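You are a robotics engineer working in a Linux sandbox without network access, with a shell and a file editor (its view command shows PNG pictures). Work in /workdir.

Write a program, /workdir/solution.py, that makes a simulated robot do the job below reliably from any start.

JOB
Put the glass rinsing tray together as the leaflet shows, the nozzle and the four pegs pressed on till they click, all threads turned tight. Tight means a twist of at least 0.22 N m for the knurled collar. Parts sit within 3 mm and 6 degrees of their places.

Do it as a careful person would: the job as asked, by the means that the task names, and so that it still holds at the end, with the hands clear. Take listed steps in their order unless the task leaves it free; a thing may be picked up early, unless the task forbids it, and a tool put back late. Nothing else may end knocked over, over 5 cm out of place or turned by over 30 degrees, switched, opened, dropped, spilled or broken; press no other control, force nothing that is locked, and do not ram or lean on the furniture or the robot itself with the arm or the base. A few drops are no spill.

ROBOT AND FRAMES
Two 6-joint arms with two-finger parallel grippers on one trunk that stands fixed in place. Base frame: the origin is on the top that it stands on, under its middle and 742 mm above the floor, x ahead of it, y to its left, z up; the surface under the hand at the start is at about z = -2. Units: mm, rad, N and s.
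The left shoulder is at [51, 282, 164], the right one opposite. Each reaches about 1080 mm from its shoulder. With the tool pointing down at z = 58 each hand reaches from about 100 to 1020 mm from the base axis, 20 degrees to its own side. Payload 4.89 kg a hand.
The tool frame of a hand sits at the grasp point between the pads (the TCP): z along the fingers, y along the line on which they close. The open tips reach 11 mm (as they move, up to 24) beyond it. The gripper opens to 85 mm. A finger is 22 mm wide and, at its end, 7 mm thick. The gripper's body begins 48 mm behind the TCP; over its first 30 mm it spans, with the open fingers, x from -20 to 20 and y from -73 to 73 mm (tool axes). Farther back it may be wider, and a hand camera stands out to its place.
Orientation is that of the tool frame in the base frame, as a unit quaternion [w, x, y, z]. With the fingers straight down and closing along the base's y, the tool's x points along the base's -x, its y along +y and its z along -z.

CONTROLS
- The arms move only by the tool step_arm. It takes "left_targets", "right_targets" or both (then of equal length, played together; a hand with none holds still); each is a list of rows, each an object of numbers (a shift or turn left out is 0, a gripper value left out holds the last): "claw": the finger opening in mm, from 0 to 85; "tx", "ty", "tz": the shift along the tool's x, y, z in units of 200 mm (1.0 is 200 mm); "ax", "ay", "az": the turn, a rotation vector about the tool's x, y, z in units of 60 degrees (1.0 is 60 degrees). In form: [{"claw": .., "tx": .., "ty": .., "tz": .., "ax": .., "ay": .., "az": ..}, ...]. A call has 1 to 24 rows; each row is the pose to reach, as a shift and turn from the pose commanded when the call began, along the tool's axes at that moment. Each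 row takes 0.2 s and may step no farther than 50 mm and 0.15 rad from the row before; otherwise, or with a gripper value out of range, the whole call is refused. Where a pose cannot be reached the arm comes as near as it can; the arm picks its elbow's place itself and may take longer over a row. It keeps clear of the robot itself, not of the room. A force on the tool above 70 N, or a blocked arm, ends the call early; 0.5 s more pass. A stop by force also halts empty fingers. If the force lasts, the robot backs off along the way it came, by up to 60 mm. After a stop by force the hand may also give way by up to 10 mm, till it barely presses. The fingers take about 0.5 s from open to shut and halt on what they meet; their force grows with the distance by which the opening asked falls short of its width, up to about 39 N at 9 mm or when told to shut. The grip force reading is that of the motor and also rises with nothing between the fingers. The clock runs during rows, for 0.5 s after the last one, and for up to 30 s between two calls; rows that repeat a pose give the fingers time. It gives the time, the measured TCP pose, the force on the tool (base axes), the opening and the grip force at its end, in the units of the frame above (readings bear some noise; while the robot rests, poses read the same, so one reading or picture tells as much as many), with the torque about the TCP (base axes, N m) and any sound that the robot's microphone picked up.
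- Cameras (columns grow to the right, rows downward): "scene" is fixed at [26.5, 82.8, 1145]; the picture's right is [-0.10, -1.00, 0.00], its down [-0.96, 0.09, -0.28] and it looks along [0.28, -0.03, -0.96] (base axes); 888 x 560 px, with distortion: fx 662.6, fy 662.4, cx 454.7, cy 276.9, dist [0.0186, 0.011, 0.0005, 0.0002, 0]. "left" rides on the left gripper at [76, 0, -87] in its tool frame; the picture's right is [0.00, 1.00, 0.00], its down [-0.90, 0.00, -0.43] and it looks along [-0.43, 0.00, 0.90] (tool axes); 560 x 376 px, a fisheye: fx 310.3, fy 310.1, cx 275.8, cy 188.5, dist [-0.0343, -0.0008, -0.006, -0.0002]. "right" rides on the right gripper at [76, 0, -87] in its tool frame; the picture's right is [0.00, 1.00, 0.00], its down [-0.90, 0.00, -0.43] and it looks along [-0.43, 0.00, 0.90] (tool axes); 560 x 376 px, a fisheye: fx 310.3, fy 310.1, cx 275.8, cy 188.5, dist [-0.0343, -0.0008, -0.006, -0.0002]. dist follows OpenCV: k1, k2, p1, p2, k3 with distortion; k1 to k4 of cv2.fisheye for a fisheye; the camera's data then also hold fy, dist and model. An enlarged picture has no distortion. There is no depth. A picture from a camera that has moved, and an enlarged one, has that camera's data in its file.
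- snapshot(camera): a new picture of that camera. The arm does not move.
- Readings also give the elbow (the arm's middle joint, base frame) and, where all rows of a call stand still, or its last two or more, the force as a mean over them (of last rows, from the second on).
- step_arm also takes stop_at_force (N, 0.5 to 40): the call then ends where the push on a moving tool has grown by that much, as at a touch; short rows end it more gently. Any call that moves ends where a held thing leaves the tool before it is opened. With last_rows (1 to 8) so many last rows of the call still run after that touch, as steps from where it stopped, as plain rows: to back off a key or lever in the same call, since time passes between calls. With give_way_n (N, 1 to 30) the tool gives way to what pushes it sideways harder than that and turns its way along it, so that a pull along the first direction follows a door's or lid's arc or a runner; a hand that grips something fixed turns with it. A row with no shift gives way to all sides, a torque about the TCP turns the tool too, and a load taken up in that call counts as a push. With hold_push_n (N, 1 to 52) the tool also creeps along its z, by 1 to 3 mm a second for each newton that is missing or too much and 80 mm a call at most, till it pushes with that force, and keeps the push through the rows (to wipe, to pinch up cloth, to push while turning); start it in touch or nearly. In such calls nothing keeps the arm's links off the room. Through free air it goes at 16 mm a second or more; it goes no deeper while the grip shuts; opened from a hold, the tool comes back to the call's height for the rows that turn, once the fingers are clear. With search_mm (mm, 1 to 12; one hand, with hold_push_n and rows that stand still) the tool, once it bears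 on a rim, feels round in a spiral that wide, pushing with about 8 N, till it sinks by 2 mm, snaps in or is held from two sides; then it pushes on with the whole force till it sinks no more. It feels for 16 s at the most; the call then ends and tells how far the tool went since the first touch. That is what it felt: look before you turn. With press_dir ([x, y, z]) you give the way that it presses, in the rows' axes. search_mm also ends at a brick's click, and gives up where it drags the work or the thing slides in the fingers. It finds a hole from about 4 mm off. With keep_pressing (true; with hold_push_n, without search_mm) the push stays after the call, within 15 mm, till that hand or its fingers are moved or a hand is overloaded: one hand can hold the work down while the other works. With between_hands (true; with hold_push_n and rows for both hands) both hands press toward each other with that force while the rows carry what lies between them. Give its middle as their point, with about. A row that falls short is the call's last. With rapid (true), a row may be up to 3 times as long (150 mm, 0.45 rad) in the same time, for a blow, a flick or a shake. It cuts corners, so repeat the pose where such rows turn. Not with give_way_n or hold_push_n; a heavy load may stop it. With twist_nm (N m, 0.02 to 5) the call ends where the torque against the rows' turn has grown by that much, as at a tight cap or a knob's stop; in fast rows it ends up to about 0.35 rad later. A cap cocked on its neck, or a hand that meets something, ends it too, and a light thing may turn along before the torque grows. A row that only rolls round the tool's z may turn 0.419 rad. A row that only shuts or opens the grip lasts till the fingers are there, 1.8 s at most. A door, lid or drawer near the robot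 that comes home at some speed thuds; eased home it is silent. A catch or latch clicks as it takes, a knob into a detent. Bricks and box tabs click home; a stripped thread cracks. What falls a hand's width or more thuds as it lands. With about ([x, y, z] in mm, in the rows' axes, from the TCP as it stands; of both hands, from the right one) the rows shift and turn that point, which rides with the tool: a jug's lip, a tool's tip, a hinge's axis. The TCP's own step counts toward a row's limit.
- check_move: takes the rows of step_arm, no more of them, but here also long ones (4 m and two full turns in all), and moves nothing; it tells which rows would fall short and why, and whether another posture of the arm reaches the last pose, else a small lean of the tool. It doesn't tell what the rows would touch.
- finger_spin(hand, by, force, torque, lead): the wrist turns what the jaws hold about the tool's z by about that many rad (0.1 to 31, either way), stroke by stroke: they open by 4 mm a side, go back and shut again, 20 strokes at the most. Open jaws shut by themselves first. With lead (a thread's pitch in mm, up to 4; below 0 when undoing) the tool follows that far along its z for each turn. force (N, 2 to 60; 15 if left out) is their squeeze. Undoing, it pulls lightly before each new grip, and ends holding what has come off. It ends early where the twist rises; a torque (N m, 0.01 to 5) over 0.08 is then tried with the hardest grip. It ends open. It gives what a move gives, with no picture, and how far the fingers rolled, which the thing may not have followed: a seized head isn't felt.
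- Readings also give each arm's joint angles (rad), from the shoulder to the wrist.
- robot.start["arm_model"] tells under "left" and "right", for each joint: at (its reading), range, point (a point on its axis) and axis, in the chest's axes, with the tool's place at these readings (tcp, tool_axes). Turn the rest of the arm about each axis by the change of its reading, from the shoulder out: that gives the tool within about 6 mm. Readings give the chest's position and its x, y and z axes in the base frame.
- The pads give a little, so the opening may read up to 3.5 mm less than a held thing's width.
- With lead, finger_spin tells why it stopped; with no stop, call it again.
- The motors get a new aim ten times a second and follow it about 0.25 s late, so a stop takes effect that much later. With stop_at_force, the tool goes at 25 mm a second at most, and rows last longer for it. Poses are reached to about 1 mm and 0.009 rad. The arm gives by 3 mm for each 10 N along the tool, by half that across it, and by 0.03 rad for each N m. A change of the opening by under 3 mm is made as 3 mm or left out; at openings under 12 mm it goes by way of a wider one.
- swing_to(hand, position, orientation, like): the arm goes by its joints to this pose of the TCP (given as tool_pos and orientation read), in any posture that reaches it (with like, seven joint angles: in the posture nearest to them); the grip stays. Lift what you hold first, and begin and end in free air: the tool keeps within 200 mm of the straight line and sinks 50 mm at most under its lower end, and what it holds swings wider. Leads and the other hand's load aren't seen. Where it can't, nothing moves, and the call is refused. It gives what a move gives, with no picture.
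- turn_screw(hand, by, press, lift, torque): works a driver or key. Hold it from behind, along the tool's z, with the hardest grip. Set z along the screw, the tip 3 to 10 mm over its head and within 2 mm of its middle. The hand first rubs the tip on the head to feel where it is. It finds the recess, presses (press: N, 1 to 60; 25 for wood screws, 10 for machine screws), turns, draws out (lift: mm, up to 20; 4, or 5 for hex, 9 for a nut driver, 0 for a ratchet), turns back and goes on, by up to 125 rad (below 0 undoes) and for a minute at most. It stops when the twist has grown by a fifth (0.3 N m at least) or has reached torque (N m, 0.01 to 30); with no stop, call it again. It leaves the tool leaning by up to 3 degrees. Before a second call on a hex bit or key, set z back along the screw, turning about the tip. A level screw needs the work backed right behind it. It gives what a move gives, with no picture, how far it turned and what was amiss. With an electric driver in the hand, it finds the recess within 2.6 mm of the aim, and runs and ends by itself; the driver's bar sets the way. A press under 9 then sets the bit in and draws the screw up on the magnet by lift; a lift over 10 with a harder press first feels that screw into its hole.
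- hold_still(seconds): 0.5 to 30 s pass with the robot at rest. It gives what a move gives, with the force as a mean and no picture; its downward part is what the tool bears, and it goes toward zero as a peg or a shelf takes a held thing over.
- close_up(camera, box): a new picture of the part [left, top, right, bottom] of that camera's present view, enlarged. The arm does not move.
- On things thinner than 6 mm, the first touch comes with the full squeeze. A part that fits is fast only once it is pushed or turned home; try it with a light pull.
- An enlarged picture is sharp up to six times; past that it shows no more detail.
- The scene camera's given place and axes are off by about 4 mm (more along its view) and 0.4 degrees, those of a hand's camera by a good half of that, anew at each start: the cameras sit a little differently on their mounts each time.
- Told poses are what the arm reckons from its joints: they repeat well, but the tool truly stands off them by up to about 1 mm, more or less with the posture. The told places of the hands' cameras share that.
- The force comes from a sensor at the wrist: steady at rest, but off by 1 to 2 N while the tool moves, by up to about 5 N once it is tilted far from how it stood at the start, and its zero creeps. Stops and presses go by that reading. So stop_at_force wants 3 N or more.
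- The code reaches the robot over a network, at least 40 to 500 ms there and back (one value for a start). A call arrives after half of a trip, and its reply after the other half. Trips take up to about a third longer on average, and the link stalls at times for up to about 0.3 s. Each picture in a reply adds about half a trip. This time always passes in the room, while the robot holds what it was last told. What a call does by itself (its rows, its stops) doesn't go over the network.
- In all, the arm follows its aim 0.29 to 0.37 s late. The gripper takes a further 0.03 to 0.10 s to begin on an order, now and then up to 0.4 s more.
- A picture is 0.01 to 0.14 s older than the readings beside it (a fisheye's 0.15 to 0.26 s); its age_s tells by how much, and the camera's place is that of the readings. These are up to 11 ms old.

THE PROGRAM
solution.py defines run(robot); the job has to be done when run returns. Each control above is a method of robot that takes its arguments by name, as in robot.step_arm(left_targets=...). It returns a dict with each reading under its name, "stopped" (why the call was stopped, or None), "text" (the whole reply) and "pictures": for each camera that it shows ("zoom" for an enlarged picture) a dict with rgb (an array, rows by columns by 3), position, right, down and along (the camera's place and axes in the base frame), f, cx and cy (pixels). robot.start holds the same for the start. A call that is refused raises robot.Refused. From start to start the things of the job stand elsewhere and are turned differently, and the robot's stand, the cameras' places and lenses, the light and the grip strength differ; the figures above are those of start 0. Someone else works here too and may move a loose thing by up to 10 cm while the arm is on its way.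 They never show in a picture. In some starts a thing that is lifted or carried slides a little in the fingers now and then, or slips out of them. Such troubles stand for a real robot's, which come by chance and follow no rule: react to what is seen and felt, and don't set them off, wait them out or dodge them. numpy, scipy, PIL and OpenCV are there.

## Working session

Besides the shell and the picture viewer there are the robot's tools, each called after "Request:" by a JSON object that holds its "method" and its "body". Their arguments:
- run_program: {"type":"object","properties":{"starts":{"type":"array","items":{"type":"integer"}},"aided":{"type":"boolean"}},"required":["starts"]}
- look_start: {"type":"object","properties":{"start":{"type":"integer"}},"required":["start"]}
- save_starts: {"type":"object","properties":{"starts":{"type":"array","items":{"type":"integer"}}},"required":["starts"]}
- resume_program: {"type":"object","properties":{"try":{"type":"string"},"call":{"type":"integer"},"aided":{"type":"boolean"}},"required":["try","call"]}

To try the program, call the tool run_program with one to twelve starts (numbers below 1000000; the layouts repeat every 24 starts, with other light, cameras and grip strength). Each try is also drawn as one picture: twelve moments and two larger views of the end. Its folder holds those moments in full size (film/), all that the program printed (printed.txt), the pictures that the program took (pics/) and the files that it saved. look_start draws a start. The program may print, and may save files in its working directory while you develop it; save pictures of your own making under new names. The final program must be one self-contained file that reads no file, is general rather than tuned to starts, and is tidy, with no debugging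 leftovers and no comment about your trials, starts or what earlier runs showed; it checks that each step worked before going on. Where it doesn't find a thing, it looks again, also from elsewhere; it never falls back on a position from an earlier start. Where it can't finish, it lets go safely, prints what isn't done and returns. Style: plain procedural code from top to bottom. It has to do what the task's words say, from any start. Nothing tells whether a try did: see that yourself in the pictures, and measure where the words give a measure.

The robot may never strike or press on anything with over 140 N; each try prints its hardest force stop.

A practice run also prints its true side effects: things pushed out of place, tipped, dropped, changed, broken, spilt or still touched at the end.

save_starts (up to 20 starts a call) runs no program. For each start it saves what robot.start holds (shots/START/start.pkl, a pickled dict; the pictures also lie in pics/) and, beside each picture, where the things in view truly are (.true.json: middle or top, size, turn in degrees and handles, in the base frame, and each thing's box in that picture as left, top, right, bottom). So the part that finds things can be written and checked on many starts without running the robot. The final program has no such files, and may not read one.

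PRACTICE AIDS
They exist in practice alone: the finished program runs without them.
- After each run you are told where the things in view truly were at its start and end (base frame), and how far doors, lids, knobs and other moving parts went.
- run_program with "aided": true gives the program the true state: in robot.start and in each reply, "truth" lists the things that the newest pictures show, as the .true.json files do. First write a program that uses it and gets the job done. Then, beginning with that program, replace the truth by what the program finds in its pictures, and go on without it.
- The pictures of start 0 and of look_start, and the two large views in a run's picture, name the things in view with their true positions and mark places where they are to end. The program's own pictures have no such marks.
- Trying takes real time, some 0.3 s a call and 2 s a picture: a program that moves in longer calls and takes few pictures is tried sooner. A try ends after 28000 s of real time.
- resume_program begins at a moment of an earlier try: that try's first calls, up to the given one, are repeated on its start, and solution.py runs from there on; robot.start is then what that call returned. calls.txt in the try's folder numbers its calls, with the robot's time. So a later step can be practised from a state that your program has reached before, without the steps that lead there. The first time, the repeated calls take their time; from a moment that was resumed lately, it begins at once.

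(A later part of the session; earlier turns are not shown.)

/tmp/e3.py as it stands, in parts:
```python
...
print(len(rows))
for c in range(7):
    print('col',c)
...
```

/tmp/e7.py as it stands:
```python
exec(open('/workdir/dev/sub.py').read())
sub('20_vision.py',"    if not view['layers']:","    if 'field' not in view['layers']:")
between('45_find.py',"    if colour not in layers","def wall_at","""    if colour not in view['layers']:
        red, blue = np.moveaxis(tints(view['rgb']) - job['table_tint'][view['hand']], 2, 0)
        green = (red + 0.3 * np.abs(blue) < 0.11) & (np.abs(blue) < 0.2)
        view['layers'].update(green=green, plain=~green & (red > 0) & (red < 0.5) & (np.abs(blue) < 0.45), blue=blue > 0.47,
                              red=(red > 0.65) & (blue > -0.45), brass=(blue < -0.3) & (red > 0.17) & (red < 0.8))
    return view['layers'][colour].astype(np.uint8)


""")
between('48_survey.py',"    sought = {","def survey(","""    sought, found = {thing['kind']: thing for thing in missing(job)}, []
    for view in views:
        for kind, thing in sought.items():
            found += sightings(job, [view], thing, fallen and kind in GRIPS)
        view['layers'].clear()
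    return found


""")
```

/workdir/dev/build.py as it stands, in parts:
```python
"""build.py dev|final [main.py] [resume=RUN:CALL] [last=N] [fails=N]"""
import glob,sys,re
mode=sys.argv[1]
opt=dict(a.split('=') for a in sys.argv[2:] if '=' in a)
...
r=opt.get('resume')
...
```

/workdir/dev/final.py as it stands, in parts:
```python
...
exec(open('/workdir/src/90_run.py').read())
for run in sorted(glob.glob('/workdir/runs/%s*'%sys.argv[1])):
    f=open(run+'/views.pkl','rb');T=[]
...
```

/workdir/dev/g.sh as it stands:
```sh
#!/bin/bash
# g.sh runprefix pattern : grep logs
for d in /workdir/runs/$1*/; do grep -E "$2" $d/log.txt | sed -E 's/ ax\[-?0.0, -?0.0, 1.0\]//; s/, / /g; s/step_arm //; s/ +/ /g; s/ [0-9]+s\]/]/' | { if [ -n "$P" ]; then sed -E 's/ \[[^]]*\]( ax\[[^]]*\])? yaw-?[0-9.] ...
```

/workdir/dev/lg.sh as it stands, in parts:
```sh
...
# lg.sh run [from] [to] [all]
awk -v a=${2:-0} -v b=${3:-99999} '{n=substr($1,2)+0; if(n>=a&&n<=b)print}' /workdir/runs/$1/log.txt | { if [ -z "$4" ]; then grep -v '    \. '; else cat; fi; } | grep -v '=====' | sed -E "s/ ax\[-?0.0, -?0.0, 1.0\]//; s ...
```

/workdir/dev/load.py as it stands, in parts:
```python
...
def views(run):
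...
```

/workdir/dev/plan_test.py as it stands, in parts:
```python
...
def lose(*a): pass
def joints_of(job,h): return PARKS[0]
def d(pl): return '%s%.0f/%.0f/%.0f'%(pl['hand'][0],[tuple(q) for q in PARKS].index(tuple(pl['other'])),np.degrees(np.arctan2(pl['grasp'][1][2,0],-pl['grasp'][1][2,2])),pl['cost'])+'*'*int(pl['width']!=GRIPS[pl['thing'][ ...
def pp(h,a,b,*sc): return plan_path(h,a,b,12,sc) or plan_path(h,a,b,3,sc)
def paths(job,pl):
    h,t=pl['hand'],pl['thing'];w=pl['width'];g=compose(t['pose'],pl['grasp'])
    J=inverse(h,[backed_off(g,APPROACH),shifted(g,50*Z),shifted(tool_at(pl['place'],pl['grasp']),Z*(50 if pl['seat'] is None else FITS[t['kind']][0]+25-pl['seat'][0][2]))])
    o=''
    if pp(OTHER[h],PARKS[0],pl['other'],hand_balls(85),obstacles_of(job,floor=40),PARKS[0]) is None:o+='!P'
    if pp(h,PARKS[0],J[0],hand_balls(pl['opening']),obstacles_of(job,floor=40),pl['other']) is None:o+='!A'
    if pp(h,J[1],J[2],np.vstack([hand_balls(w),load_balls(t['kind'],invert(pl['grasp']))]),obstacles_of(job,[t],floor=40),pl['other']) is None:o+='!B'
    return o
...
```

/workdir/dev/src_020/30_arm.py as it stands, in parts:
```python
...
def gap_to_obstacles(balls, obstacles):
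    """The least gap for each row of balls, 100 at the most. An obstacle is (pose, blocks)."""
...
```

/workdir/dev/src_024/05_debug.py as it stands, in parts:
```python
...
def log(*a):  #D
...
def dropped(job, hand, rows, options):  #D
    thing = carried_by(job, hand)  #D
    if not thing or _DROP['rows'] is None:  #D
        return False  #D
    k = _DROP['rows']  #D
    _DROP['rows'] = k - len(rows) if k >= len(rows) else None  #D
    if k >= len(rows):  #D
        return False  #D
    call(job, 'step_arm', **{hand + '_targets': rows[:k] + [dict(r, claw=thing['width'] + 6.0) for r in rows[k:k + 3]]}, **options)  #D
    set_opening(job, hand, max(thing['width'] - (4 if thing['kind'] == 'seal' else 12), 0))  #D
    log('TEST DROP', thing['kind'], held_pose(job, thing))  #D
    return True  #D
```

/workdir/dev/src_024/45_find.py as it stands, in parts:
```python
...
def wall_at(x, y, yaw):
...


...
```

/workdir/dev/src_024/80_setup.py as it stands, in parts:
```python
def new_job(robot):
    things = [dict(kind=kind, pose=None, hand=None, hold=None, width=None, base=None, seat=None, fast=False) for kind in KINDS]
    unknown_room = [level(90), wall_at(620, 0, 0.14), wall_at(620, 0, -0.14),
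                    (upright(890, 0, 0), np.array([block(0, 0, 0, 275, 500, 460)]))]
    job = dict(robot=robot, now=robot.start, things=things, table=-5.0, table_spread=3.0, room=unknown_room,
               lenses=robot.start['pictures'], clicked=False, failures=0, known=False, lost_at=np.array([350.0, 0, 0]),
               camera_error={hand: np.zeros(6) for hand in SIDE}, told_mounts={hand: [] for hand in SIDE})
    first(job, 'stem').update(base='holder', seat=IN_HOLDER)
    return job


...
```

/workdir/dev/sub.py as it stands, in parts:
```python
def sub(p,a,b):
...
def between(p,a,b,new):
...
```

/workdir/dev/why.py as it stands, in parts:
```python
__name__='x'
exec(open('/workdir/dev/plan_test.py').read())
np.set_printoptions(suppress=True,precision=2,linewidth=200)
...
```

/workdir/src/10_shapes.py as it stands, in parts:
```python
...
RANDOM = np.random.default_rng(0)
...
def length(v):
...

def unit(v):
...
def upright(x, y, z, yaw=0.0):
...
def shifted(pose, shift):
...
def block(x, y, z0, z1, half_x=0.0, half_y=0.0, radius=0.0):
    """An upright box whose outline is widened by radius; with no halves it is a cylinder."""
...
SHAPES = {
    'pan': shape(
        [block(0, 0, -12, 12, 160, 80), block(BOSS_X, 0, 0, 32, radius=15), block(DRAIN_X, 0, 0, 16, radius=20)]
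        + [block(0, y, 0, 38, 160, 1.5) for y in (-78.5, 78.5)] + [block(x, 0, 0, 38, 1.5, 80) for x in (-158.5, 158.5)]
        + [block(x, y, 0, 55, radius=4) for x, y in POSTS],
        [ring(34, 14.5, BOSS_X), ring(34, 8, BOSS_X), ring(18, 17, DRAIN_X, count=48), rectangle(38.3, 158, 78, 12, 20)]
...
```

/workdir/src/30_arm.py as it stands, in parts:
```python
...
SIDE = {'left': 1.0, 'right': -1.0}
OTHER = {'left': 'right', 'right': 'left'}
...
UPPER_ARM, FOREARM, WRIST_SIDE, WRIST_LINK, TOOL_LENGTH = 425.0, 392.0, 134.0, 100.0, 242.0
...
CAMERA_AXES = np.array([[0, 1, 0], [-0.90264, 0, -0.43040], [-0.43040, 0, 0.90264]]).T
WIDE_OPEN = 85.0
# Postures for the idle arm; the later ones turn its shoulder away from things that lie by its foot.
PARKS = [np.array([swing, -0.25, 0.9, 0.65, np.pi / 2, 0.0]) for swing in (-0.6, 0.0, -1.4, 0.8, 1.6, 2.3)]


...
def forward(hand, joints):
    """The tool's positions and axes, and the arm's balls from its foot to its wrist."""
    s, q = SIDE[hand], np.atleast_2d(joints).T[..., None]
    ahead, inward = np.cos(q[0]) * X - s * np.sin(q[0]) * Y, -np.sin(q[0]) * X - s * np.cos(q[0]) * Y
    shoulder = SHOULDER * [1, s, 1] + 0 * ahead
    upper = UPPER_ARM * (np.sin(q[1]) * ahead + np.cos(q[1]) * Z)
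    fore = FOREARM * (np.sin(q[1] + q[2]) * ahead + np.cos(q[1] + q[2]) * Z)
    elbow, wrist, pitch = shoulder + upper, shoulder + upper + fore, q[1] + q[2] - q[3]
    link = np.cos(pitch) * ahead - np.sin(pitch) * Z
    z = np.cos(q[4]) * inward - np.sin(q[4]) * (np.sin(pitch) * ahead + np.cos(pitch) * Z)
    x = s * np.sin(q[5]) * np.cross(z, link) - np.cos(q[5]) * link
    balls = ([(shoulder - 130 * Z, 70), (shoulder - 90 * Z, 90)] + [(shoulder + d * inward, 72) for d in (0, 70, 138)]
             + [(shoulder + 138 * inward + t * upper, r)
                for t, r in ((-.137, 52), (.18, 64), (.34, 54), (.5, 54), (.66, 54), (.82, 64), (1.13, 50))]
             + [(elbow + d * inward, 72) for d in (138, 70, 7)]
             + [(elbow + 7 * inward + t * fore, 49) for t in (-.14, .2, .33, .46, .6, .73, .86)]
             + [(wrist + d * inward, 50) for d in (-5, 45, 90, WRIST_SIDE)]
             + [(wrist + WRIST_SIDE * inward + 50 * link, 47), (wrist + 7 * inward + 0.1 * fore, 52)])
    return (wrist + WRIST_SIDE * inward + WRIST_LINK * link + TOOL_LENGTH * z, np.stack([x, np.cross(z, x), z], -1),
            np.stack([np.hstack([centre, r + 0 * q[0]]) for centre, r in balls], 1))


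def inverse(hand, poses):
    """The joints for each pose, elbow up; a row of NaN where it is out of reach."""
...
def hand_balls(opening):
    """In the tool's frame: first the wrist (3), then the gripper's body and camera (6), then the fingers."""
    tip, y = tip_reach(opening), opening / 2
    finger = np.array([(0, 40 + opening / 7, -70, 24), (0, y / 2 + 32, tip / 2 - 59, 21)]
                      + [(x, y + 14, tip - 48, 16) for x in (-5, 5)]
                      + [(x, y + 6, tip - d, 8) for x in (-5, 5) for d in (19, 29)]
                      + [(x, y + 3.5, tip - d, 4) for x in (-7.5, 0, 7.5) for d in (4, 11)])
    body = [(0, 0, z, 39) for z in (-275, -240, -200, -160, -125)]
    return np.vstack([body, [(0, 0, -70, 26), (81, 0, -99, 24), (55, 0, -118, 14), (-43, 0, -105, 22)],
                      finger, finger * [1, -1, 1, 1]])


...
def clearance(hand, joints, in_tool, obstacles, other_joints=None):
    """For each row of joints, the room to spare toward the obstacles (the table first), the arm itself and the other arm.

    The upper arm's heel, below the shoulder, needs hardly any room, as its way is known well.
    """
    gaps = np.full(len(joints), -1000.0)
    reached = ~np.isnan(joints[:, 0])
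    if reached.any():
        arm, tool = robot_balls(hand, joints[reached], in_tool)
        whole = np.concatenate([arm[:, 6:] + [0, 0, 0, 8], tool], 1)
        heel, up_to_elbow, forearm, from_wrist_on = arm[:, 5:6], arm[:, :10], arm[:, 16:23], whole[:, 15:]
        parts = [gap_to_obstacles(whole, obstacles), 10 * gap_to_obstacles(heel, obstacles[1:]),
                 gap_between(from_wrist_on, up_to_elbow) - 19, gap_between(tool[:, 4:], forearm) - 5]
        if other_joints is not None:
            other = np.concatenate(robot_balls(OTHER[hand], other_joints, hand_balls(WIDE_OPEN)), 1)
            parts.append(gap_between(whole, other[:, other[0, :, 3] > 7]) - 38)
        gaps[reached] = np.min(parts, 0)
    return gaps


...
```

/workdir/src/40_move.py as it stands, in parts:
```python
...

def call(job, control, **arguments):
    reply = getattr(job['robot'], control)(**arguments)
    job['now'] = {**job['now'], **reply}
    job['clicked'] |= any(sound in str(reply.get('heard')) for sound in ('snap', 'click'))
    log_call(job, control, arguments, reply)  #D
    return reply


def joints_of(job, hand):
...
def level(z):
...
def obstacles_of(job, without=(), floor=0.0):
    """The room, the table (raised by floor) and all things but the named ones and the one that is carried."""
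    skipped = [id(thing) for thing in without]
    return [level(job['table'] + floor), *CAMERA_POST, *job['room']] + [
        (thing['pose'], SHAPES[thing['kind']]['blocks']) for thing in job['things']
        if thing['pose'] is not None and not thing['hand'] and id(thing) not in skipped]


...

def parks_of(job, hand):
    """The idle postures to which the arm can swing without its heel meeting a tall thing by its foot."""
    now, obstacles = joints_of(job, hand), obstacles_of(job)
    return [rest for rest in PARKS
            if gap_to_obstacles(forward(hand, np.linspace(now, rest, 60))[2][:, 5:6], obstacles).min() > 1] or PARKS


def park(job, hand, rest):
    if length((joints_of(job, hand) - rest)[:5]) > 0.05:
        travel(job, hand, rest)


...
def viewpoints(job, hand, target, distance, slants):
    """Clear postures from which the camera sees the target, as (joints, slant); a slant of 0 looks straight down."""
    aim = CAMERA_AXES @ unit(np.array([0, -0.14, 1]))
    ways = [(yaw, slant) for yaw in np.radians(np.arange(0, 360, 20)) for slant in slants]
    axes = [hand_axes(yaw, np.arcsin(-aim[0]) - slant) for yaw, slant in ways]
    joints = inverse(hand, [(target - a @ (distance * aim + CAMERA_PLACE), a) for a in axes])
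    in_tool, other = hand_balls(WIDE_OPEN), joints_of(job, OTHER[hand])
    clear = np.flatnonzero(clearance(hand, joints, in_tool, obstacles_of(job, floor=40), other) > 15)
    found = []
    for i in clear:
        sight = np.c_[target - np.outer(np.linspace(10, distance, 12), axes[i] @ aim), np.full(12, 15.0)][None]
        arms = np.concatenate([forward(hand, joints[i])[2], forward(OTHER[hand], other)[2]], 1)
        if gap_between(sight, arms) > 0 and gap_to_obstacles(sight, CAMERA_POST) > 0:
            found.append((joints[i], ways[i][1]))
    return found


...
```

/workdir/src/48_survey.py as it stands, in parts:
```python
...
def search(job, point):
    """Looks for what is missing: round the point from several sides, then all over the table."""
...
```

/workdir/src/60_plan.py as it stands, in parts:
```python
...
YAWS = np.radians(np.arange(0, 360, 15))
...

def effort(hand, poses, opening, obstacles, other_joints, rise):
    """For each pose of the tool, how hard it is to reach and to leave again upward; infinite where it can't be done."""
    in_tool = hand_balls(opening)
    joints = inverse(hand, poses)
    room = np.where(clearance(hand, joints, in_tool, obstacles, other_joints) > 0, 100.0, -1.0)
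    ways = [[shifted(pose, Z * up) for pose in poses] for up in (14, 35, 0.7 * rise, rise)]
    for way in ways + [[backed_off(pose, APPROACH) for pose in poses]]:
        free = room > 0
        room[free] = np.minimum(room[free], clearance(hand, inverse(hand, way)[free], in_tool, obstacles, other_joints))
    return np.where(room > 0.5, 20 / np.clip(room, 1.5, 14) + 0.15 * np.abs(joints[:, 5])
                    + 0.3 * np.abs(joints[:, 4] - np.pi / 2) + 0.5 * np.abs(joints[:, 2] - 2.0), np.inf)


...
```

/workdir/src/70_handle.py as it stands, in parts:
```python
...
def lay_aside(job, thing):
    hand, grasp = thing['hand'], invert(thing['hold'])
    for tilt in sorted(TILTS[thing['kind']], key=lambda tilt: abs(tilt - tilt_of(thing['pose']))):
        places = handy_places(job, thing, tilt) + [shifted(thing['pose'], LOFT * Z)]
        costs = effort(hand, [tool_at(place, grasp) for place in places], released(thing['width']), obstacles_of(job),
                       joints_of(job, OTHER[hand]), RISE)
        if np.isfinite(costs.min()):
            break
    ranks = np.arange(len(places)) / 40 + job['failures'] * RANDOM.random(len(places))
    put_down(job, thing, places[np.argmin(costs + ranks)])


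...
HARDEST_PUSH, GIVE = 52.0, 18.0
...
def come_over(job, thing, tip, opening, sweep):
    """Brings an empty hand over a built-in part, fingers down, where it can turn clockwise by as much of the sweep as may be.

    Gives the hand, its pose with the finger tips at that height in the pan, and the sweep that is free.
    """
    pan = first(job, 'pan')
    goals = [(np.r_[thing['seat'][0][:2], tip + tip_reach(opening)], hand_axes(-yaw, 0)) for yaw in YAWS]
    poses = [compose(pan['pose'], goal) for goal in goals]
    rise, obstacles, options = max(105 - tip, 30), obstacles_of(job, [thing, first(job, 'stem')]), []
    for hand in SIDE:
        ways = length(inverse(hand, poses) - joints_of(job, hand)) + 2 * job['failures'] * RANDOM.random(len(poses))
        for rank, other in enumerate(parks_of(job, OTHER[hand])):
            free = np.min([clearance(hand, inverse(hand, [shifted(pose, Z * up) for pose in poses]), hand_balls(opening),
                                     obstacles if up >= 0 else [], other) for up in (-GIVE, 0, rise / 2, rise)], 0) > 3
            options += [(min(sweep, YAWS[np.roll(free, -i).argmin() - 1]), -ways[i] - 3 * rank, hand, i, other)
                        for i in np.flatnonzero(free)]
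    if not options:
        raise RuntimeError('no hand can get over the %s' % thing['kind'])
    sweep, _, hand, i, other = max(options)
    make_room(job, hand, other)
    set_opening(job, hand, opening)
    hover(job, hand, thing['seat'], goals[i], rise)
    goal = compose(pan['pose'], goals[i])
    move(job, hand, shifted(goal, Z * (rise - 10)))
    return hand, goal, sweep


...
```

```bash
cd /workdir && cat > /tmp/p.py <<'E'
exec(open('/workdir/dev/sub.py').read())
sub('80_setup.py','''    unknown_room = [level(90), wall_at(620, 0, 0.14), wall_at(620, 0, -0.14),
                    (upright(890, 0, 0), np.array([block(0, 0, 0, 275, 500, 460)]))]
    job = dict(robot=robot, now=robot.start, things=things, table=-5.0, table_spread=3.0, room=unknown_room,
''','''    unknown_room = [wall_at(620, 0, 0.14), wall_at(620, 0, -0.14),
                    (upright(890, 0, 0), np.array([block(0, 0, 0, 275, 500, 460)]))]
    job = dict(robot=robot, now=robot.start, things=things, table=-5.0, table_spread=3.0, table_corners=None, room=unknown_room,
''')
sub('40_move.py','''    """The room, the table (raised by floor) and all things but the named ones and the one that is carried."""
    skipped = [id(thing) for thing in without]
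''','''    """The table (raised by floor), the room, and all things but the named ones and the one that is carried."""
    skipped = [id(thing) for thing in without]
    if job['table_corners'] is None:
        floor = OVER_ALL_THINGS
''')
sub('40_move.py','''

def call(job''','''OVER_ALL_THINGS = 95.0


def call(job''')
E
python3 /tmp/p.py; sed -n 1,12p src/40_move.py; python3 dev/build.py dev fails=8 drop=0.9 kinds=nozzle
```

```text
# ---------------------------------------------------------------- moving
# job holds all that is known: the robot, its last readings, the things, the room, and what a hand carries.
# A step that doesn't work raises RuntimeError; the caller lets go, looks again and tries anew.

CAMERA_POST = [(upright(0, 0, 0), np.array([block(0, 0, -20, 70, radius=66), block(-25, 0, 60, 130, 115, 32)])),
               ((100 * Z, turn(Y * -0.23)), np.array([block(0, 0, 0, 1200, radius=28)]))]
OVER_ALL_THINGS = 95.0


def call(job, control, **arguments):
    reply = getattr(job['robot'], control)(**arguments)
1765 lines
```

Request:
{"method": "run_program", "body": {"starts": [109,118], "aided": true}}

```text
start 109: the program ran to its end; ended at 1507 s after 752 calls; force stops 0; side effects: none; picture: runs/026_start109/film.png
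truly, at the start (base frame, mm): rinser pan middle [159.0, 187.0, 27.0], turned 1.0 degrees; drain strainer middle [510.0, 338.0, 10.0], turned -14.0 degrees; valve stem middle [422.0, -338.0, 42.0], turned -114.0 degrees; red seal middle [131.0, -25.0, 4.0], turned -150.0 degrees; black rinser star middle [181.0, -257.0, 7.0], turned -41.0 degrees; drip grid middle [417.0, 159.0, 23.0], turned -13.0 degrees; drip grid middle [326.0, 435.0, 23.0], turned 82.0 degrees; knurled collar middle [620.0, -283.0, 12.0], turned 146.0 degrees; spray nozzle middle [526.0, 279.0, 10.0], turned -24.0 degrees; blue glass peg middle [389.0, -388.0, 10.0], turned -179.0 degrees; blue glass peg middle [331.0, -299.0, 10.0], turned 140.0 degrees; blue glass peg middle [461.0, -216.0, 10.0], turned -7.0 degrees; blue glass peg middle [531.0, -104.0, 11.0], turned 97.0 degrees; leaflet middle [644.0, 39.0, 133.0], turned -83.0 degrees; stem holder middle [422.0, -338.0, 11.0], turned -114.0 degrees
truly, at the end (base frame, mm): rinser pan middle [158.0, 188.0, 27.0], turned 1.0 degrees; drain strainer middle [144.0, 188.0, 22.0], turned -58.0 degrees; valve stem middle [254.0, 189.0, 48.0], turned -89.0 degrees; black rinser star middle [255.0, 188.0, 66.0], turned 2.0 degrees; drip grid middle [50.0, 186.0, 35.0], turned 1.0 degrees; drip grid middle [143.0, 187.0, 35.0], turned 0.0 degrees; knurled collar middle [254.0, 189.0, 36.0], turned -157.0 degrees; spray nozzle middle [255.0, 189.0, 84.0], turned -20.0 degrees; blue glass peg middle [143.0, 236.0, 76.0], turned 180.0 degrees; blue glass peg middle [51.0, 139.0, 76.0], turned -118.0 degrees; blue glass peg middle [144.0, 140.0, 76.0], turned -164.0 degrees; blue glass peg middle [50.0, 235.0, 75.0], turned -165.0 degrees
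The tray is put together.

start 118: the program ran to its end; ended at 1736 s after 815 calls; force stops 0; side effects: none; picture: runs/026_start118/film.png
truly, at the start (base frame, mm): rinser pan middle [258.0, 8.0, 24.0], turned -65.0 degrees; drain strainer middle [389.0, 289.0, 7.0], turned 79.0 degrees; valve stem middle [341.0, -351.0, 39.0], turned -126.0 degrees; red seal middle [547.0, -241.0, 1.0], turned 25.0 degrees; black rinser star middle [319.0, -236.0, 3.0], turned -88.0 degrees; drip grid middle [226.0, 275.0, 19.0], turned -67.0 degrees; drip grid middle [460.0, 436.0, 19.0], turned 12.0 degrees; knurled collar middle [204.0, -404.0, 9.0], turned 90.0 degrees; spray nozzle middle [441.0, 190.0, 7.0], turned 161.0 degrees; blue glass peg middle [233.0, -212.0, 6.0], turned 166.0 degrees; blue glass peg middle [412.0, -450.0, 6.0], turned 113.0 degrees; blue glass peg middle [446.0, -240.0, 6.0], turned -61.0 degrees; blue glass peg middle [563.0, -319.0, 6.0], turned 77.0 degrees; leaflet middle [604.0, 30.0, 129.0], turned -86.0 degrees; stem holder middle [341.0, -351.0, 7.0], turned -126.0 degrees
truly, at the end (base frame, mm): rinser pan middle [257.0, 6.0, 24.0], turned -65.0 degrees; drain strainer middle [250.0, 20.0, 19.0], turned 29.0 degrees; valve stem middle [297.0, -81.0, 45.0], turned -65.0 degrees; red seal middle [297.0, -82.0, 35.0], turned 51.0 degrees; black rinser star middle [297.0, -81.0, 62.0], turned -64.0 degrees; drip grid middle [251.0, 21.0, 31.0], turned -65.0 degrees; drip grid middle [212.0, 104.0, 31.0], turned -65.0 degrees; knurled collar middle [297.0, -81.0, 33.0], turned 96.0 degrees; spray nozzle middle [297.0, -81.0, 80.0], turned -62.0 degrees; blue glass peg middle [294.0, 40.0, 72.0],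 turned -126.0 degrees; blue glass peg middle [168.0, 84.0, 72.0], turned -82.0 degrees; blue glass peg middle [255.0, 124.0, 72.0], turned -111.0 degrees; blue glass peg middle [207.0, -1.0, 72.0], turned -81.0 degrees
At the nozzle: the arm stopped on its way: None
The tray is put together.
```

```bash
cd /workdir && cat > dev/chk.py <<'E'
"""chk.py RUNPREFIX: one line a run from its log"""
import glob,sys,re,collections
for run in sorted(glob.glob('/workdir/runs/%s*'%sys.argv[1])):
    L=open(run+'/log.txt').read()
    odd=collections.Counter()
    for m in re.findall(r'   ! (.*)',L):
        for p in re.split(r' \| ?| ; ',m):
            p=re.sub(r'-?[0-9.]+','#',re.sub(r'stopped in row \d+ \(\w+ hand\): ','',p))[:48]
            if p and not re.match(r'None|the force on the tool changed|it sank|the \w+ tool went|heard: snap|the torque|the twist|hardest press',p): odd[p]+=1
    print(run.split('/')[-1],'built',L.count('BUILT'),'snaps',L.count('heard: snap'),'tight',re.findall(r'\] tight (\S+)',L),'press',[round(float(x)) for x in re.findall(r'pressed \w+ (\S+)',L)],'troubles',L.count('TROUBLE'),'drops',L.count('TEST DROP'),dict(odd))
E
python3 dev/chk.py 024; python3 dev/chk.py 026; W=170 dev/g.sh 026_start118 'nozzle'; W=170 dev/g.sh 026_start109 'DROP|pressed'; dev/lg.sh 026_start109 725 760 a | cut -c1-90
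```

```text
024_start78 built 12 snaps 5 tight ['0.39'] press [26, 23, 24, 24, 26, 24] troubles 2 drops 0 {'the held thing left the tool; the commanded pose': 1}
024_start79 built 12 snaps 5 tight ['0.42'] press [24, 24, 26, 24, 23, 26] troubles 1 drops 0 {'the held thing left the tool; the commanded pose': 2}
024_start80 built 12 snaps 5 tight ['0.39'] press [26, 24, 26, 26, 23, 24] troubles 0 drops 0 {}
024_start84 built 12 snaps 5 tight ['0.43'] press [24, 22, 23, 26, 25, 25] troubles 0 drops 0 {}
024_start85 built 12 snaps 5 tight ['0.34'] press [23, 27, 25, 21, 24, 23] troubles 1 drops 0 {'the arm was blocked (upper arm on something outs': 1, 'the left upper arm leant on something, up to # N': 2, 'heard: pop': 1}
024_start86 built 12 snaps 5 tight ['0.36'] press [25, 26, 25, 24, 25, 24] troubles 2 drops 0 {'the held thing left the tool; the commanded pose': 1}
024_start90 built 12 snaps 5 tight ['0.42'] press [27, 26, 26, 23, 27, 26] troubles 0 drops 0 {'the arm was blocked (forearm on something outsid': 1, 'the left forearm leant on something, up to # N': 1}
024_start91 built 12 snaps 5 tight ['0.38'] press [23, 23, 25, 22, 28, 25] troubles 0 drops 0 {}
024_start92 built 12 snaps 5 tight ['0.37'] press [23, 23, 23, 25, 25, 27] troubles 1 drops 0 {'the held thing left the tool; the commanded pose': 2}
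024_start93 built 12 snaps 5 tight ['0.38'] press [23, 23, 27, 24, 23, 27] troubles 0 drops 0 {}
024_start94 built 5 snaps 0 tight ['0.35'] press [24] troubles 6 drops 0 {'the held thing left the tool; the commanded pose': 2}
024_start95 built 12 snaps 5 tight ['0.35'] press [24, 25, 25, 26, 23, 22] troubles 0 drops 0 {}
026_start109 built 12 snaps 5 tight ['0.35'] press [26, 24, 23, 24, 25, 26] troubles 0 drops 1 {'the left upper arm leant on something, up to # N': 1}
026_start118 built 12 snaps 5 tight ['0.39'] press [26, 26, 24, 22, 24, 23] troubles 1 drops 1 {}
118 [70 v22] found nozzle [442.96 189.96 -2.36] yaw-178.1 0.96 F ERR [2.0 -0.0 1.1] tilt 0 yaw 161.0
118 [115 v36] found nozzle [441.46 188.69 -3.36] yaw-177.8 0.98 F ERR [0.5 -1.3 0.1] tilt 0 yaw 161.0
118 [351 v68] plan nozzle 3.16 left [-0.6 -0.25 0.9 0.65 1.57 0.0] [0.0 0.0 26.89] ax[0.0 0.0 -1.0] yaw-15.0 18 36.0
118 [358 v70] confirm nozzle [441.41 188.91 -3.36] yaw-177.8 0.91 moved [-0.05 0.22 0.0] ERR [0.4 -1.1 0.1] tilt 0 yaw 161.0
118 [362 v71] confirm nozzle [441.11 189.42 -3.36] yaw-177.8 0.92 moved [-0.3 0.51 0.0] ERR [0.1 -0.6 0.1] tilt 0 yaw 161.0
118 [368 v71] TEST DROP nozzle [317.87 -62.7 102.14] ax[-0.004 0.001 1.0] yaw147.7
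118 [368 v71] TROUBLE nozzle the arm stopped on its way: None
118 [388 v75] examined nozzle [497.73 16.24 5.64] 3 [90 F 0.81 0 F 0.43 180 F 0.36]
118 [388 v75] found nozzle [508.32 16.83 5.64] ax[-0.998 -0.063 0.0] yaw-176.4 0.81 F ERR [-0.2 -1.8 0.6] tilt 90 yaw 94.0
118 [388 v75] plan nozzle 3.71 left [-0.6 -0.25 0.9 0.65 1.57 0.0] [-17.82 0.0 28.13] ax[0.669 -0.0 -0.743] yaw180.0 18 36.0
118 [388 v75] plan nozzle 3.68 left [-0.6 -0.25 0.9 0.65 1.57 0.0] [-17.82 0.0 28.13] ax[0.669 -0.0 -0.743] yaw180.0 18 36.0
118 [395 v77] confirm nozzle [508.47 16.55 5.64] ax[-0.997 -0.076 0.0] yaw-175.6 0.71 moved [0.15 -0.28 0.0] ERR [-0.0 -2.2 0.6] tilt 90 yaw 94.0
118 [402 v78] confirm nozzle [508.67 16.64 5.64] ax[-0.998 -0.069 0.0] yaw-176.0 0.83 moved [0.21 0.09 0.0] ERR [0.2 -2.1 0.6] tilt 90 yaw 94.0
118 [433 v82] examined nozzle [469.91 -0.83 7.14] 3 [0 F 0.93 180 F 0.73 90 F 0.4]
118 [433 v82] found nozzle [469.24 1.15 -3.36] yaw-179.2 0.93 F ERR [0.2 0.1 0.1] tilt 0 yaw -42.0
118 [433 v82] plan nozzle 3.08 left [-0.6 -0.25 0.9 0.65 1.57 0.0] [0.0 0.0 26.89] ax[0.0 0.0 -1.0] yaw-30.0 18 36.0
118 [441 v84] confirm nozzle [469.57 -0.37 -3.36] yaw-179.2 0.94 moved [0.33 -1.52 0.0] ERR [0.6 -1.4 0.1] tilt 0 yaw -42.0
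118 [445 v85] confirm nozzle [469.44 0.37 -3.36] yaw-179.2 0.93 moved [-0.13 0.74 0.0] ERR [0.4 -0.6 0.1] tilt 0 yaw -42.0
118 [454 v87] held nozzle [296.93 -82.22 107.14] ax[-0.0 0.005 1.0] yaw159.6 0.84 ERR [-0.1 -1.2 0.6] tilt 0 yaw -62.0
118 [456 v87] lowered nozzle [96.77 -0.07 80.09]
118 [475 v88] pressed nozzle 25.9 [0.35 -0.42 -0.64] T [0.0 0.0 0.0]
118 [489 v89] BUILT nozzle [296.6 -82.33 70.21] yaw-65.4 ERR [-0.4 -1.3 0.7] tilt 1 yaw -62.0
118 [489 v89] ===== built nozzle
109 [222 v55] pressed seal 26.0 [0.29 0.28 0.24] F [0.0 0.0 0.0]
109 [400 v79] TEST DROP nozzle [254.7 187.67 79.09] ax[-0.001 0.002 1.0] yaw105.8
109 [419 v80] pressed nozzle 23.7 [-0.67 0.55 0.03] T [0.0 0.0 0.0]
109 [542 v102] pressed peg 22.6 [-0.35 0.11 -0.75] T [-1.76 2.25 -0.0]
109 [590 v109] pressed peg 24.1 [0.29 -0.47 -1.0] T [0.65 -2.24 -0.0]
109 [636 v116] pressed peg 24.6 [-0.04 0.22 -0.92] T [1.3 2.86 -0.0]
109 [748 v136] pressed peg 25.5 [-0.3 0.09 -0.75] T [-2.16 -1.99 -0.0]
[725 v134] . left 5 {'hold_push_n': 10 'search_mm': 4 'press_dir': [0.5587514136167573 0.0
[725 v134] ! None | the left tool went since the first touch: [-0.7 0.6 -3.2]
[725 v134] felt peg [-108.0 49.21 45.76]
[726 v134] . left 3 [53.1 220.5 73.9] F [-1.3 0.0 -0.2] w 35.7 0.0
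[727 v134] . left 7 [53.6 221.2 171.4] F [-0.6 -0.5 -0.6] w 35.7 0.0
[728 v134] . left 20 [-20.5 125.6 496.9] F [-0.1 0.0 -0.5] w 35.7 0.0
[729 v134] . left 11 [-81.0 190.8 646.1] F [0.6 0.1 -1.0] w 35.7 0.1
[730 v134] . right 3 [324.8 -440.7 644.7] F [1.5 1.2 -1.0] w 0.0 33.8
[731 v134] . right 20 [289.2 159.0 284.5] F [1.5 1.0 -0.9] w 0.0 33.9
[732 v134] . right 8 [50.3 232.7 165.9] F [1.5 1.0 -0.6] w 0.0 33.7
[734 v135] confirm pan [158.27 188.36 0.21] yaw0.8 0.91 moved [-0.73 2.01 0.39] ERR [0.3 0
[735 v135] . right 1 [49.5 234.8 155.2] F [0.9 1.1 -0.6] w 0.0 33.8
[737 v136] leaning peg [49.46 234.96 46.24] ax[-0.028 -0.03 0.999] yaw105.8 0.84 ERR [-0.5
[738 v136] . right 1 [46.9 233.0 155.5] F [1.2 0.9 -0.6] w 0.0 34.3
[739 v136] . right 11 g4 [47.1 233.3 141.1] F [1.4 0.9 0.2] w 0.0 33.9
[739 v136] ! stopped in row 8 right hand: touch
[740 v136] . right 1 [50.1 234.5 141.1] F [0.7 0.8 3.1] w 0.0 34.0
[741 v136] . right 1 [49.5 234.9 141.1] F [1.4 0.8 7.7] w 0.0 33.8
[742 v136] . right 1 [50.0 235.0 140.8] F [1.5 0.7 11.1] w 0.0 33.5
[743 v136] . right 1 [49.5 235.5 140.1] F [1.5 0.7 13.3] w 0.0 33.8
[744 v136] . right 1 [50.4 234.6 139.8] F [1.6 0.8 16.9] w 0.0 34.0
[745 v136] . right 1 [49.0 235.5 139.5] F [1.8 1.1 19.4] w 0.0 33.8
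[746 v136] . right 1 [49.9 235.4 138.9] F [1.9 1.0 22.9] w 0.0 34.0
[747 v136] . right 1 [49.2 234.2 134.6] F [1.0 0.9 19.2] w 0.0 33.9
[747 v136] ! None | heard: snap
[748 v136] . right 1 [49.3 234.9 134.7] F [-0.3 -0.2 24.9] w 0.0 34.0
[748 v136] pressed peg 25.5 [-0.3 0.09 -0.75] T [-2.16 -1.99 -0.0]
[749 v136] . right 6 [49.4 233.3 168.7] F [1.2 1.0 -1.3] w 0.0 33.9
[749 v136] BUILT peg [49.6 234.81 40.21] yaw0.8 ERR [-0.4 -0.2 0.7] tilt 0 yaw -165.0
[750 v136] . right 20 [491.3 -228.5 516.8] F [1.1 1.2 -1.0] w 0.0 33.9
[751 v136] . right 8 [328.3 -440.3 647.4] F [1.5 1.0 -1.1] w 0.0 33.1
[752 v136] . left 7 [125.6 160.9 646.1] F [-0.1 0.1 -0.3] w 35.7 0.0
```

```bash
cd /workdir && grep -n leant runs/026_start109/log.txt | cut -c1-200; n=$(grep leant runs/026_start109/log.txt | sed -E 's/\[([0-9]+).*/\1/'); dev/lg.sh 026_start109 $((n-5)) $((n+3)) a | cut -c1-150;  W=150 dev/g.sh 026_start109 'BUILT peg|plan peg' | tail -8
```

```text
604:[638 v116 1182s]    ! None | the left upper arm leant on something, up to 8 N
[633 v116] . left 1 [143.0 233.7 138.9] F [0.4 0.5 17.8] w 0.0 33.4
[634 v116] . left 1 [143.1 234.0 138.4] F [-0.2 0.3 22.3] w 0.0 33.6
[635 v116] . left 1 [143.3 234.5 134.6] F [1.2 0.2 19.1] w 0.0 34.1
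[635 v116] ! None | heard: snap
[636 v116] . left 1 [143.2 234.4 134.6] F [1.9 0.0 24.0] w 0.0 33.9
[636 v116] pressed peg 24.6 [-0.04 0.22 -0.92] T [1.3 2.86 -0.0]
[637 v116] . left 6 [141.9 234.7 172.2] F [0.5 -0.1 -0.7] w 0.0 35.9
[637 v116] BUILT peg [143.24 234.18 40.28] yaw0.8 ERR [0.2 -0.8 0.8] tilt 1 yaw -180.0
[637 v116] plan peg 9.15 left [-0.6 -0.25 0.9 0.65 1.57 0.0] [-17.05 0.0 22.32] ax[0.914 -0.0 -0.407] yaw180.0 24 42.0
[637 v116] plan peg 5.63 right [-0.6 -0.25 0.9 0.65 1.57 0.0] [-17.05 0.0 22.32] ax[0.914 -0.0 -0.407] yaw180.0 24 42.0
[638 v116] . left 16 [325.8 440.4 646.9] F [0.1 -0.2 -0.2] w 0.0 35.4
[638 v116] ! None | the left upper arm leant on something up to 8 N
[639 v116] . right 3 [327.2 -440.0 646.3] F [1.5 1.2 -0.7] w 85.3 0.1
[640 v116] . right 20 [230.2 94.2 288.7] F [1.2 0.4 -0.7] w 85.3 0.0
[641 v116] . right 2 [171.8 112.9 260.2] F [1.4 0.8 -0.7] w 85.3 0.0
109 [591 v109] plan peg inf
109 [637 v116] BUILT peg [143.24 234.18 40.28] yaw0.8 ERR [0.2 -0.8 0.8] tilt 1 yaw -180.0
109 [637 v116] plan peg 9.15 left [-0.6 -0.25 0.9 0.65 1.57 0.0] [-17.05 0.0 22.32] ax[0.914 -0.0 -0.407] yaw180.0 24 42.0
109 [637 v116] plan peg 5.63 right [-0.6 -0.25 0.9 0.65 1.57 0.0] [-17.05 0.0 22.32] ax[0.914 -0.0 -0.407] yaw180.0 24 42.0
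109 [662 v122] plan peg 8.93 left [-0.6 -0.25 0.9 0.65 1.57 0.0] [-17.05 0.0 22.32] ax[0.914 -0.0 -0.407] yaw180.0 24 42.0
109 [662 v122] plan peg 5.64 right [-0.6 -0.25 0.9 0.65 1.57 0.0] [-17.05 0.0 22.32] ax[0.914 -0.0 -0.407] yaw180.0 24 42.0
109 [700 v129] plan peg 4.69 left [-0.6 -0.25 0.9 0.65 1.57 0.0] [-12.99 0.0 29.01] ax[0.559 -0.0 -0.829] yaw180.0 24 42.0
109 [749 v136] BUILT peg [49.6 234.81 40.21] yaw0.8 ERR [-0.4 -0.2 0.7] tilt 0 yaw -165.0
```

```bash
cd /workdir && cat > /tmp/e4.py <<'E'
exec(open('/workdir/dev/load.py').read())
V=views('runs/026_start109')
job=pickle.load(open('runs/026_start109/job_637.pkl','rb'))
q=inverse('left',[(np.array([141.9,234.7,172.2]),V[115]['screens'][0][0][1])])[0]
Q=np.linspace(q,PARKS[0],40)
g=gap_to_obstacles(forward('left',Q)[2][:,5:6],obstacles_of(job)[1:]);print(g.min()+52,Q[g.argmin()])
print(gap_to_obstacles(forward('left',Q)[2][:,5:6],[(upright(143,235,39.5),SHAPES['peg']['blocks'])]).min()+52)
E
OMP_NUM_THREADS=1 python3 /tmp/e4.py
cat > /tmp/p.py <<'E'
exec(open('/workdir/dev/sub.py').read())
sub('30_arm.py','(-.137, 52)','(-.137, 59)')
sub('30_arm.py','(.82, 64), (1.13, 50)','(.82, 64), (1.137, 54)')
between('40_move.py','def parks_of','def park(','''def can_swing(job, hand, goals):
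    """For each row of joints, whether the arm gets there without its heel meeting a tall thing by its foot."""
    ways = np.linspace(joints_of(job, hand), goals, 40, axis=1)
    heels = forward(hand, ways.reshape(-1, 6))[2][:, HEEL].reshape(-1, 40, 4)
    return gap_to_obstacles(heels, obstacles_of(job)[1:]) > 0.5


def parks_of(job, hand):
    return [rest for rest, free in zip(PARKS, can_swing(job, hand, PARKS)) if free] or PARKS


''')
sub('30_arm.py','arm[:, 5:6], arm[:, :10]','arm[:, [HEEL]], arm[:, :10]')
sub('30_arm.py','arm[:, 6:] + [0','arm[:, HEEL + 1:] + [0')
sub('30_arm.py','''WIDE_OPEN = 85.0
''','''WIDE_OPEN = 85.0
# The number of the ball that stands for the upper arm's end below the shoulder.
HEEL = 5
''')
sub('30_arm.py','''    The upper arm's heel, below the shoulder, needs hardly any room, as its way is known well.''','''    The heel needs hardly any room, as its way is known well.''')
sub('40_move.py','''    clear = np.flatnonzero(clearance(hand, joints, in_tool, obstacles_of(job, floor=40), other) > 15)
    found = []
    for i in clear:''','''    room = clearance(hand, joints, in_tool, obstacles_of(job, floor=40), other)
    found = []
    for i in np.flatnonzero((room > 15) & can_swing(job, hand, joints)):''')
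sub('60_plan.py','''def effort(hand, poses,''','''def effort(job, hand, poses,''')
sub('60_plan.py','''    return np.where(room > 0.5, 20''','''    room[room > 0] *= can_swing(job, hand, joints[room > 0])
    return np.where(room > 0.5, 20''')
t=open('/workdir/src/60_plan.py').read().replace('effort(hand,','effort(job, hand,');open('/workdir/src/60_plan.py','w').write(t)
between('70_handle.py','''    for hand in SIDE:
        ways =''','''    if not options:''','''    for hand in SIDE:
        joints = {up: inverse(hand, [shifted(pose, Z * up) for pose in poses]) for up in (-GIVE, 0, rise / 2, rise)}
        ways = length(joints[0] - joints_of(job, hand)) + 2 * job['failures'] * RANDOM.random(len(poses))
        for rank, other in enumerate(parks_of(job, OTHER[hand])):
            room = [clearance(hand, joints[up], hand_balls(opening), obstacles if up >= 0 else [], other) for up in joints]
            free = (np.min(room, 0) > 3) & can_swing(job, hand, joints[0])
            options += [(min(sweep, YAWS[np.roll(free, -i).argmin() - 1]), -ways[i] - 3 * rank, hand, i, other)
                        for i in np.flatnonzero(free)]
''')
E
python3 /tmp/p.py; grep -n 'effort(' dev/*.py | cut -c1-120
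python3 - <<'E'
s=open('/workdir/dev/plan_test.py').read()
s=s.replace("def joints_of(job,h): return PARKS[0]","def joints_of(job,h): return job.get('q'+h,PARKS[0])")
s=s.replace("    o=''\n","    o='';a,b=joints_of(job,h),joints_of(job,OTHER[h]);job['q'+h]=J[2];job['q'+OTHER[h]]=pl['other'];job['q'+h]=parks_of(job,h)[0];job['q'+OTHER[h]]=parks_of(job,OTHER[h])[0]\n")
s=s.replace("pp(OTHER[h],PARKS[0],pl['other'],hand_balls(85),obstacles_of(job,floor=40),PARKS[0])","pp(OTHER[h],b,pl['other'],hand_balls(85),obstacles_of(job,floor=40),a)").replace("pp(h,PARKS[0],J[0]","pp(h,a,J[0]")
open('/workdir/dev/plan_test.py','w').write(s)
E
OMP_NUM_THREADS=1 python3 dev/plan_test.py 13 15 2 20 1 12
```

```text
55.3090582252432 [-0.20428421 -0.51193306  1.51975429  1.00862293  1.57006156  1.07684236]
54.596093929129204
13 sea:l0/30/6 sta:l3/0/6 [r0/-50/5] peg:r2/-34/5 [r0/-94/7] [l0/-42/4] peg:l0/-50/7 57s
15 str:l0/45/9 col:r0/30/7 [r0/-50/5] peg:l0/-34/4 peg:r0/-66/6 [r0/110/9] peg:l0/-42/4 32s
2 ste:r0/30/6 peg:r0/66/6 [l1/66/6] peg:r0/-42/5 10s
20 [r0/136/10] peg:r0/-42/4 [r0/-66/12*] peg:r0/-42/3 20s
1 peg:r0/-50/6 [r0/136/12] peg:r0/-42/4 14s
12 sta:r0/30/7 [l0/45/13*] gri:l0/0/4 [r0/-94/8] peg:r0/-42/3 27s
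```

```bash
cd /workdir && python3 - <<'E'
import re
s=open('/tmp/e3.py').read()
s=re.sub(r'        inw=unit.*',"        inw=unit(arm[23,:3]-arm[22,:3])",s)
s=re.sub(r'lk=unit.*',"lk=unit(arm[26,:3]-arm[25,:3]);tz=unit(tool[1,:3]-tool[0,:3]);pts=[arm[25,:3]+40*inw,arm[25,:3]-55*lk,tool[0,:3]-22*tz,tool[1,:3]+40*lk,arm[25,:3]+30*inw-40*lk]",s)
s=s.replace('range(7)','range(5)').replace("02[0-4]","02[0-46]")
open('/tmp/e7.py','w').write(s)
E
OMP_NUM_THREADS=1 python3 /tmp/e7.py; grep -h -i -E 'leant|blocked' runs/*/log.txt runs/*/printed.txt | grep -o -E '(left|right) [a-z ]+ leant|blocked \([a-z ]+' | sort | uniq -c
```

```text
1415
col 0
   [ 44.  75. 152. 170.  44.] 020_start71 686 False
   [ 52.  91. 150. 165.  60.] 020_start63 580 False
   [ 54.  50. 169. 197.  29.] 018_start6 348 False
   [ 55.  51. 170. 198.  30.] 020_start54 350 False
col 1
   [ 55.  19. 173. 169.  27.] 022_start74 943 True
   [ 58.  36. 171. 202.  24.] 023_start89 240 False
   [ 70.  43. 196. 189.  43.] 021_start48 213 False
   [ 64.  45. 163. 186.  37.] 021_start71 192 False
col 2
   [109. 171.  50.  30. 139.] 021_start71 840 False
   [169. 205.  51.  25. 203.] 021_start71 1245 False
   [169. 201.  53.  26. 200.] 020_start71 621 False
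   [110. 172.  54.  35. 140.] 020_start71 576 False
col 3
   [163. 216.  63.  21. 202.] 020_start60 664 False
   [168. 211.  60.  23. 199.] 022_start73 870 False
   [169. 205.  51.  25. 203.] 021_start71 1245 False
   [169. 201.  53.  26. 200.] 020_start71 621 False
col 4
   [ 58.  36. 171. 202.  24.] 023_start89 240 False
   [ 55.  19. 173. 169.  27.] 022_start74 943 True
   [ 54.  50. 169. 197.  29.] 018_start6 348 False
   [ 55.  51. 170. 198.  30.] 020_start54 350 False
      1 blocked (forearm on something outside
      3 blocked (upper arm on something outside
      5 left forearm leant
      3 left upper arm leant
```

```bash
cd /workdir && cat > /tmp/p.py <<'E'
exec(open('/workdir/dev/sub.py').read())
sub('30_arm.py','[(wrist + d * inward, 50) for d in (-5, 45, 90, WRIST_SIDE)]','[(wrist + d * inward, r) for d, r in ((-5, 50), (45, 50), (90, 50), (WRIST_SIDE, 50), (170, 38))]')
sub('30_arm.py','(-275, -240, -200, -160, -125)','(-297, -270, -240, -200, -160, -125)')
sub('30_arm.py','tool[:, 4:]','tool[:, 5:]')
sub('30_arm.py','''first the wrist (3), then the gripper's body and camera (6), then the fingers."""''','''first five for the wrist, then the gripper's body and camera, then the fingers."""''')
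E
python3 /tmp/p.py; grep -n 'hand_balls' src/*.py | grep '\[[0-9]*:' ; OMP_NUM_THREADS=1 python3 dev/plan_test.py | grep -E 'NONE|!|\*|/1[0-9]\]|/1[0-9] ';  python3 dev/build.py dev fails=8 drop=0.9 kinds=nozzle
```

```text
1 peg:r0/-50/6 [r0/136/12] peg:r0/-42/4 14s
9 sea:r0/45/10 peg:r0/66/6 peg:l2/66/7 peg:r0/-66/6 6s
12 sta:r0/30/7 [l0/45/13*] gri:l0/0/4 [r0/-94/8] peg:r0/-42/3 28s
20 noz:r3/0/6 [r0/136/10] peg:r0/-42/4 [r0/-66/12*] peg:r0/-42/3 21s
21 gri:l0/45/8 peg:r0/-66/6 [r0/94/8] peg:r0/-42/4 [r0/-42/8*] peg:r0/-42/3 14s
23 peg:l0/-50/7 [r0/-80/9] peg:r0/-42/4 [r0/136/13] peg:r0/-42/4 24s
1773 lines
```

```bash
cd /workdir && cat > dev/drops.py <<'E'
import glob,sys,re,collections
R=collections.defaultdict(list)
for run in sorted(glob.glob('/workdir/runs/%s*'%sys.argv[1])):
    L=open(run+'/log.txt').read().split('\n');k=None
    for i,l in enumerate(L):
        m=re.search(r'\] plan (\w+)',l)
        if m:k=m[1]
        if 'TEST DROP' in l or ('held thing left' in l and '!' in l):
            rest='\n'.join(L[i:]);b=rest.find('BUILT '+k);seg=rest[:b] if b>0 else rest
            t=re.search(r'found %s.*tilt (\d+)'%k,seg)
            R[k].append('%s%s:%s/%d%s'%('' if 'TEST' in l else 'N',run.split('/')[-1][1:].replace('_start','.'),t[1] if t else '-',seg.count('TROUBLE'),'' if b>0 else 'FAIL'))
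for k in R: print(k,' '.join(R[k]))
E
python3 dev/drops.py '02[0-46]'
```

```text
grid N20.49:26/1 N20.50:0/1 21.53:0/1 21.53:0/1 21.61:-/5FAIL 21.71:0/1 22.48:0/1 22.51:28/1 22.73:0/2 N22.73:0/1 N22.73:0/1 22.73:0/1 22.74:0/1 22.74:17/1 22.77:0/1 N23.89:0/1
seal N20.53:-/0 N20.60:0/1 N20.60:0/1 N20.69:0/1 21.48:11/1 21.53:0/1 N21.53:-/0 21.54:-/5FAIL N21.61:0/1 N21.61:0/1 21.71:0/1 22.51:0/1 22.54:0/1 N22.73:0/1 22.73:0/1 22.74:0/1 22.77:0/1 N23.83:-/0 N23.83:-/0 N24.79:0/1 N24.79:0/1 N24.92:-/0
collar N20.60:0/1 21.48:0/5FAIL 21.51:0/5FAIL 21.71:0/1 22.48:90/4 22.51:90/2 22.54:-/5FAIL 22.74:0/1
nozzle N20.60:0/1 N20.69:180/4FAIL 21.53:89/1 21.61:0/1 21.71:0/1 22.48:-/0 22.51:0/1 22.73:0/1 N24.94:89/6FAIL N24.94:89/5FAIL 26.109:-/0 26.118:90/1
peg N20.60:94/1 21.53:94/1 21.53:94/1 21.53:94/1 21.53:94/1 21.71:94/4 21.71:94/1 22.48:94/1 22.48:94/1 22.48:94/1 22.51:94/1 22.51:94/1 22.51:94/1 22.73:94/1 22.73:94/1 N22.73:94/1 22.74:94/1 22.74:94/1 22.77:94/1 22.77:94/3 N22.77:94/2 22.77:94/1 22.77:94/1 N24.86:94/1 N24.92:94/1
stem 21.48:90/1 21.51:90/1 21.53:90/1 21.54:0/1 21.61:90/1 21.71:79/1 22.48:0/1 22.51:0/1 22.54:0/1 22.74:-/0 22.77:9/1
strainer 21.48:0/1 21.51:0/1 21.71:0/1 22.48:0/1 22.51:-/0 22.54:0/1 22.77:-/0 N23.88:0/1 N24.78:127/1
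star 21.53:0/1 21.61:0/1 21.71:1/1 N22.73:0/1 22.73:0/1 22.77:1/1
```

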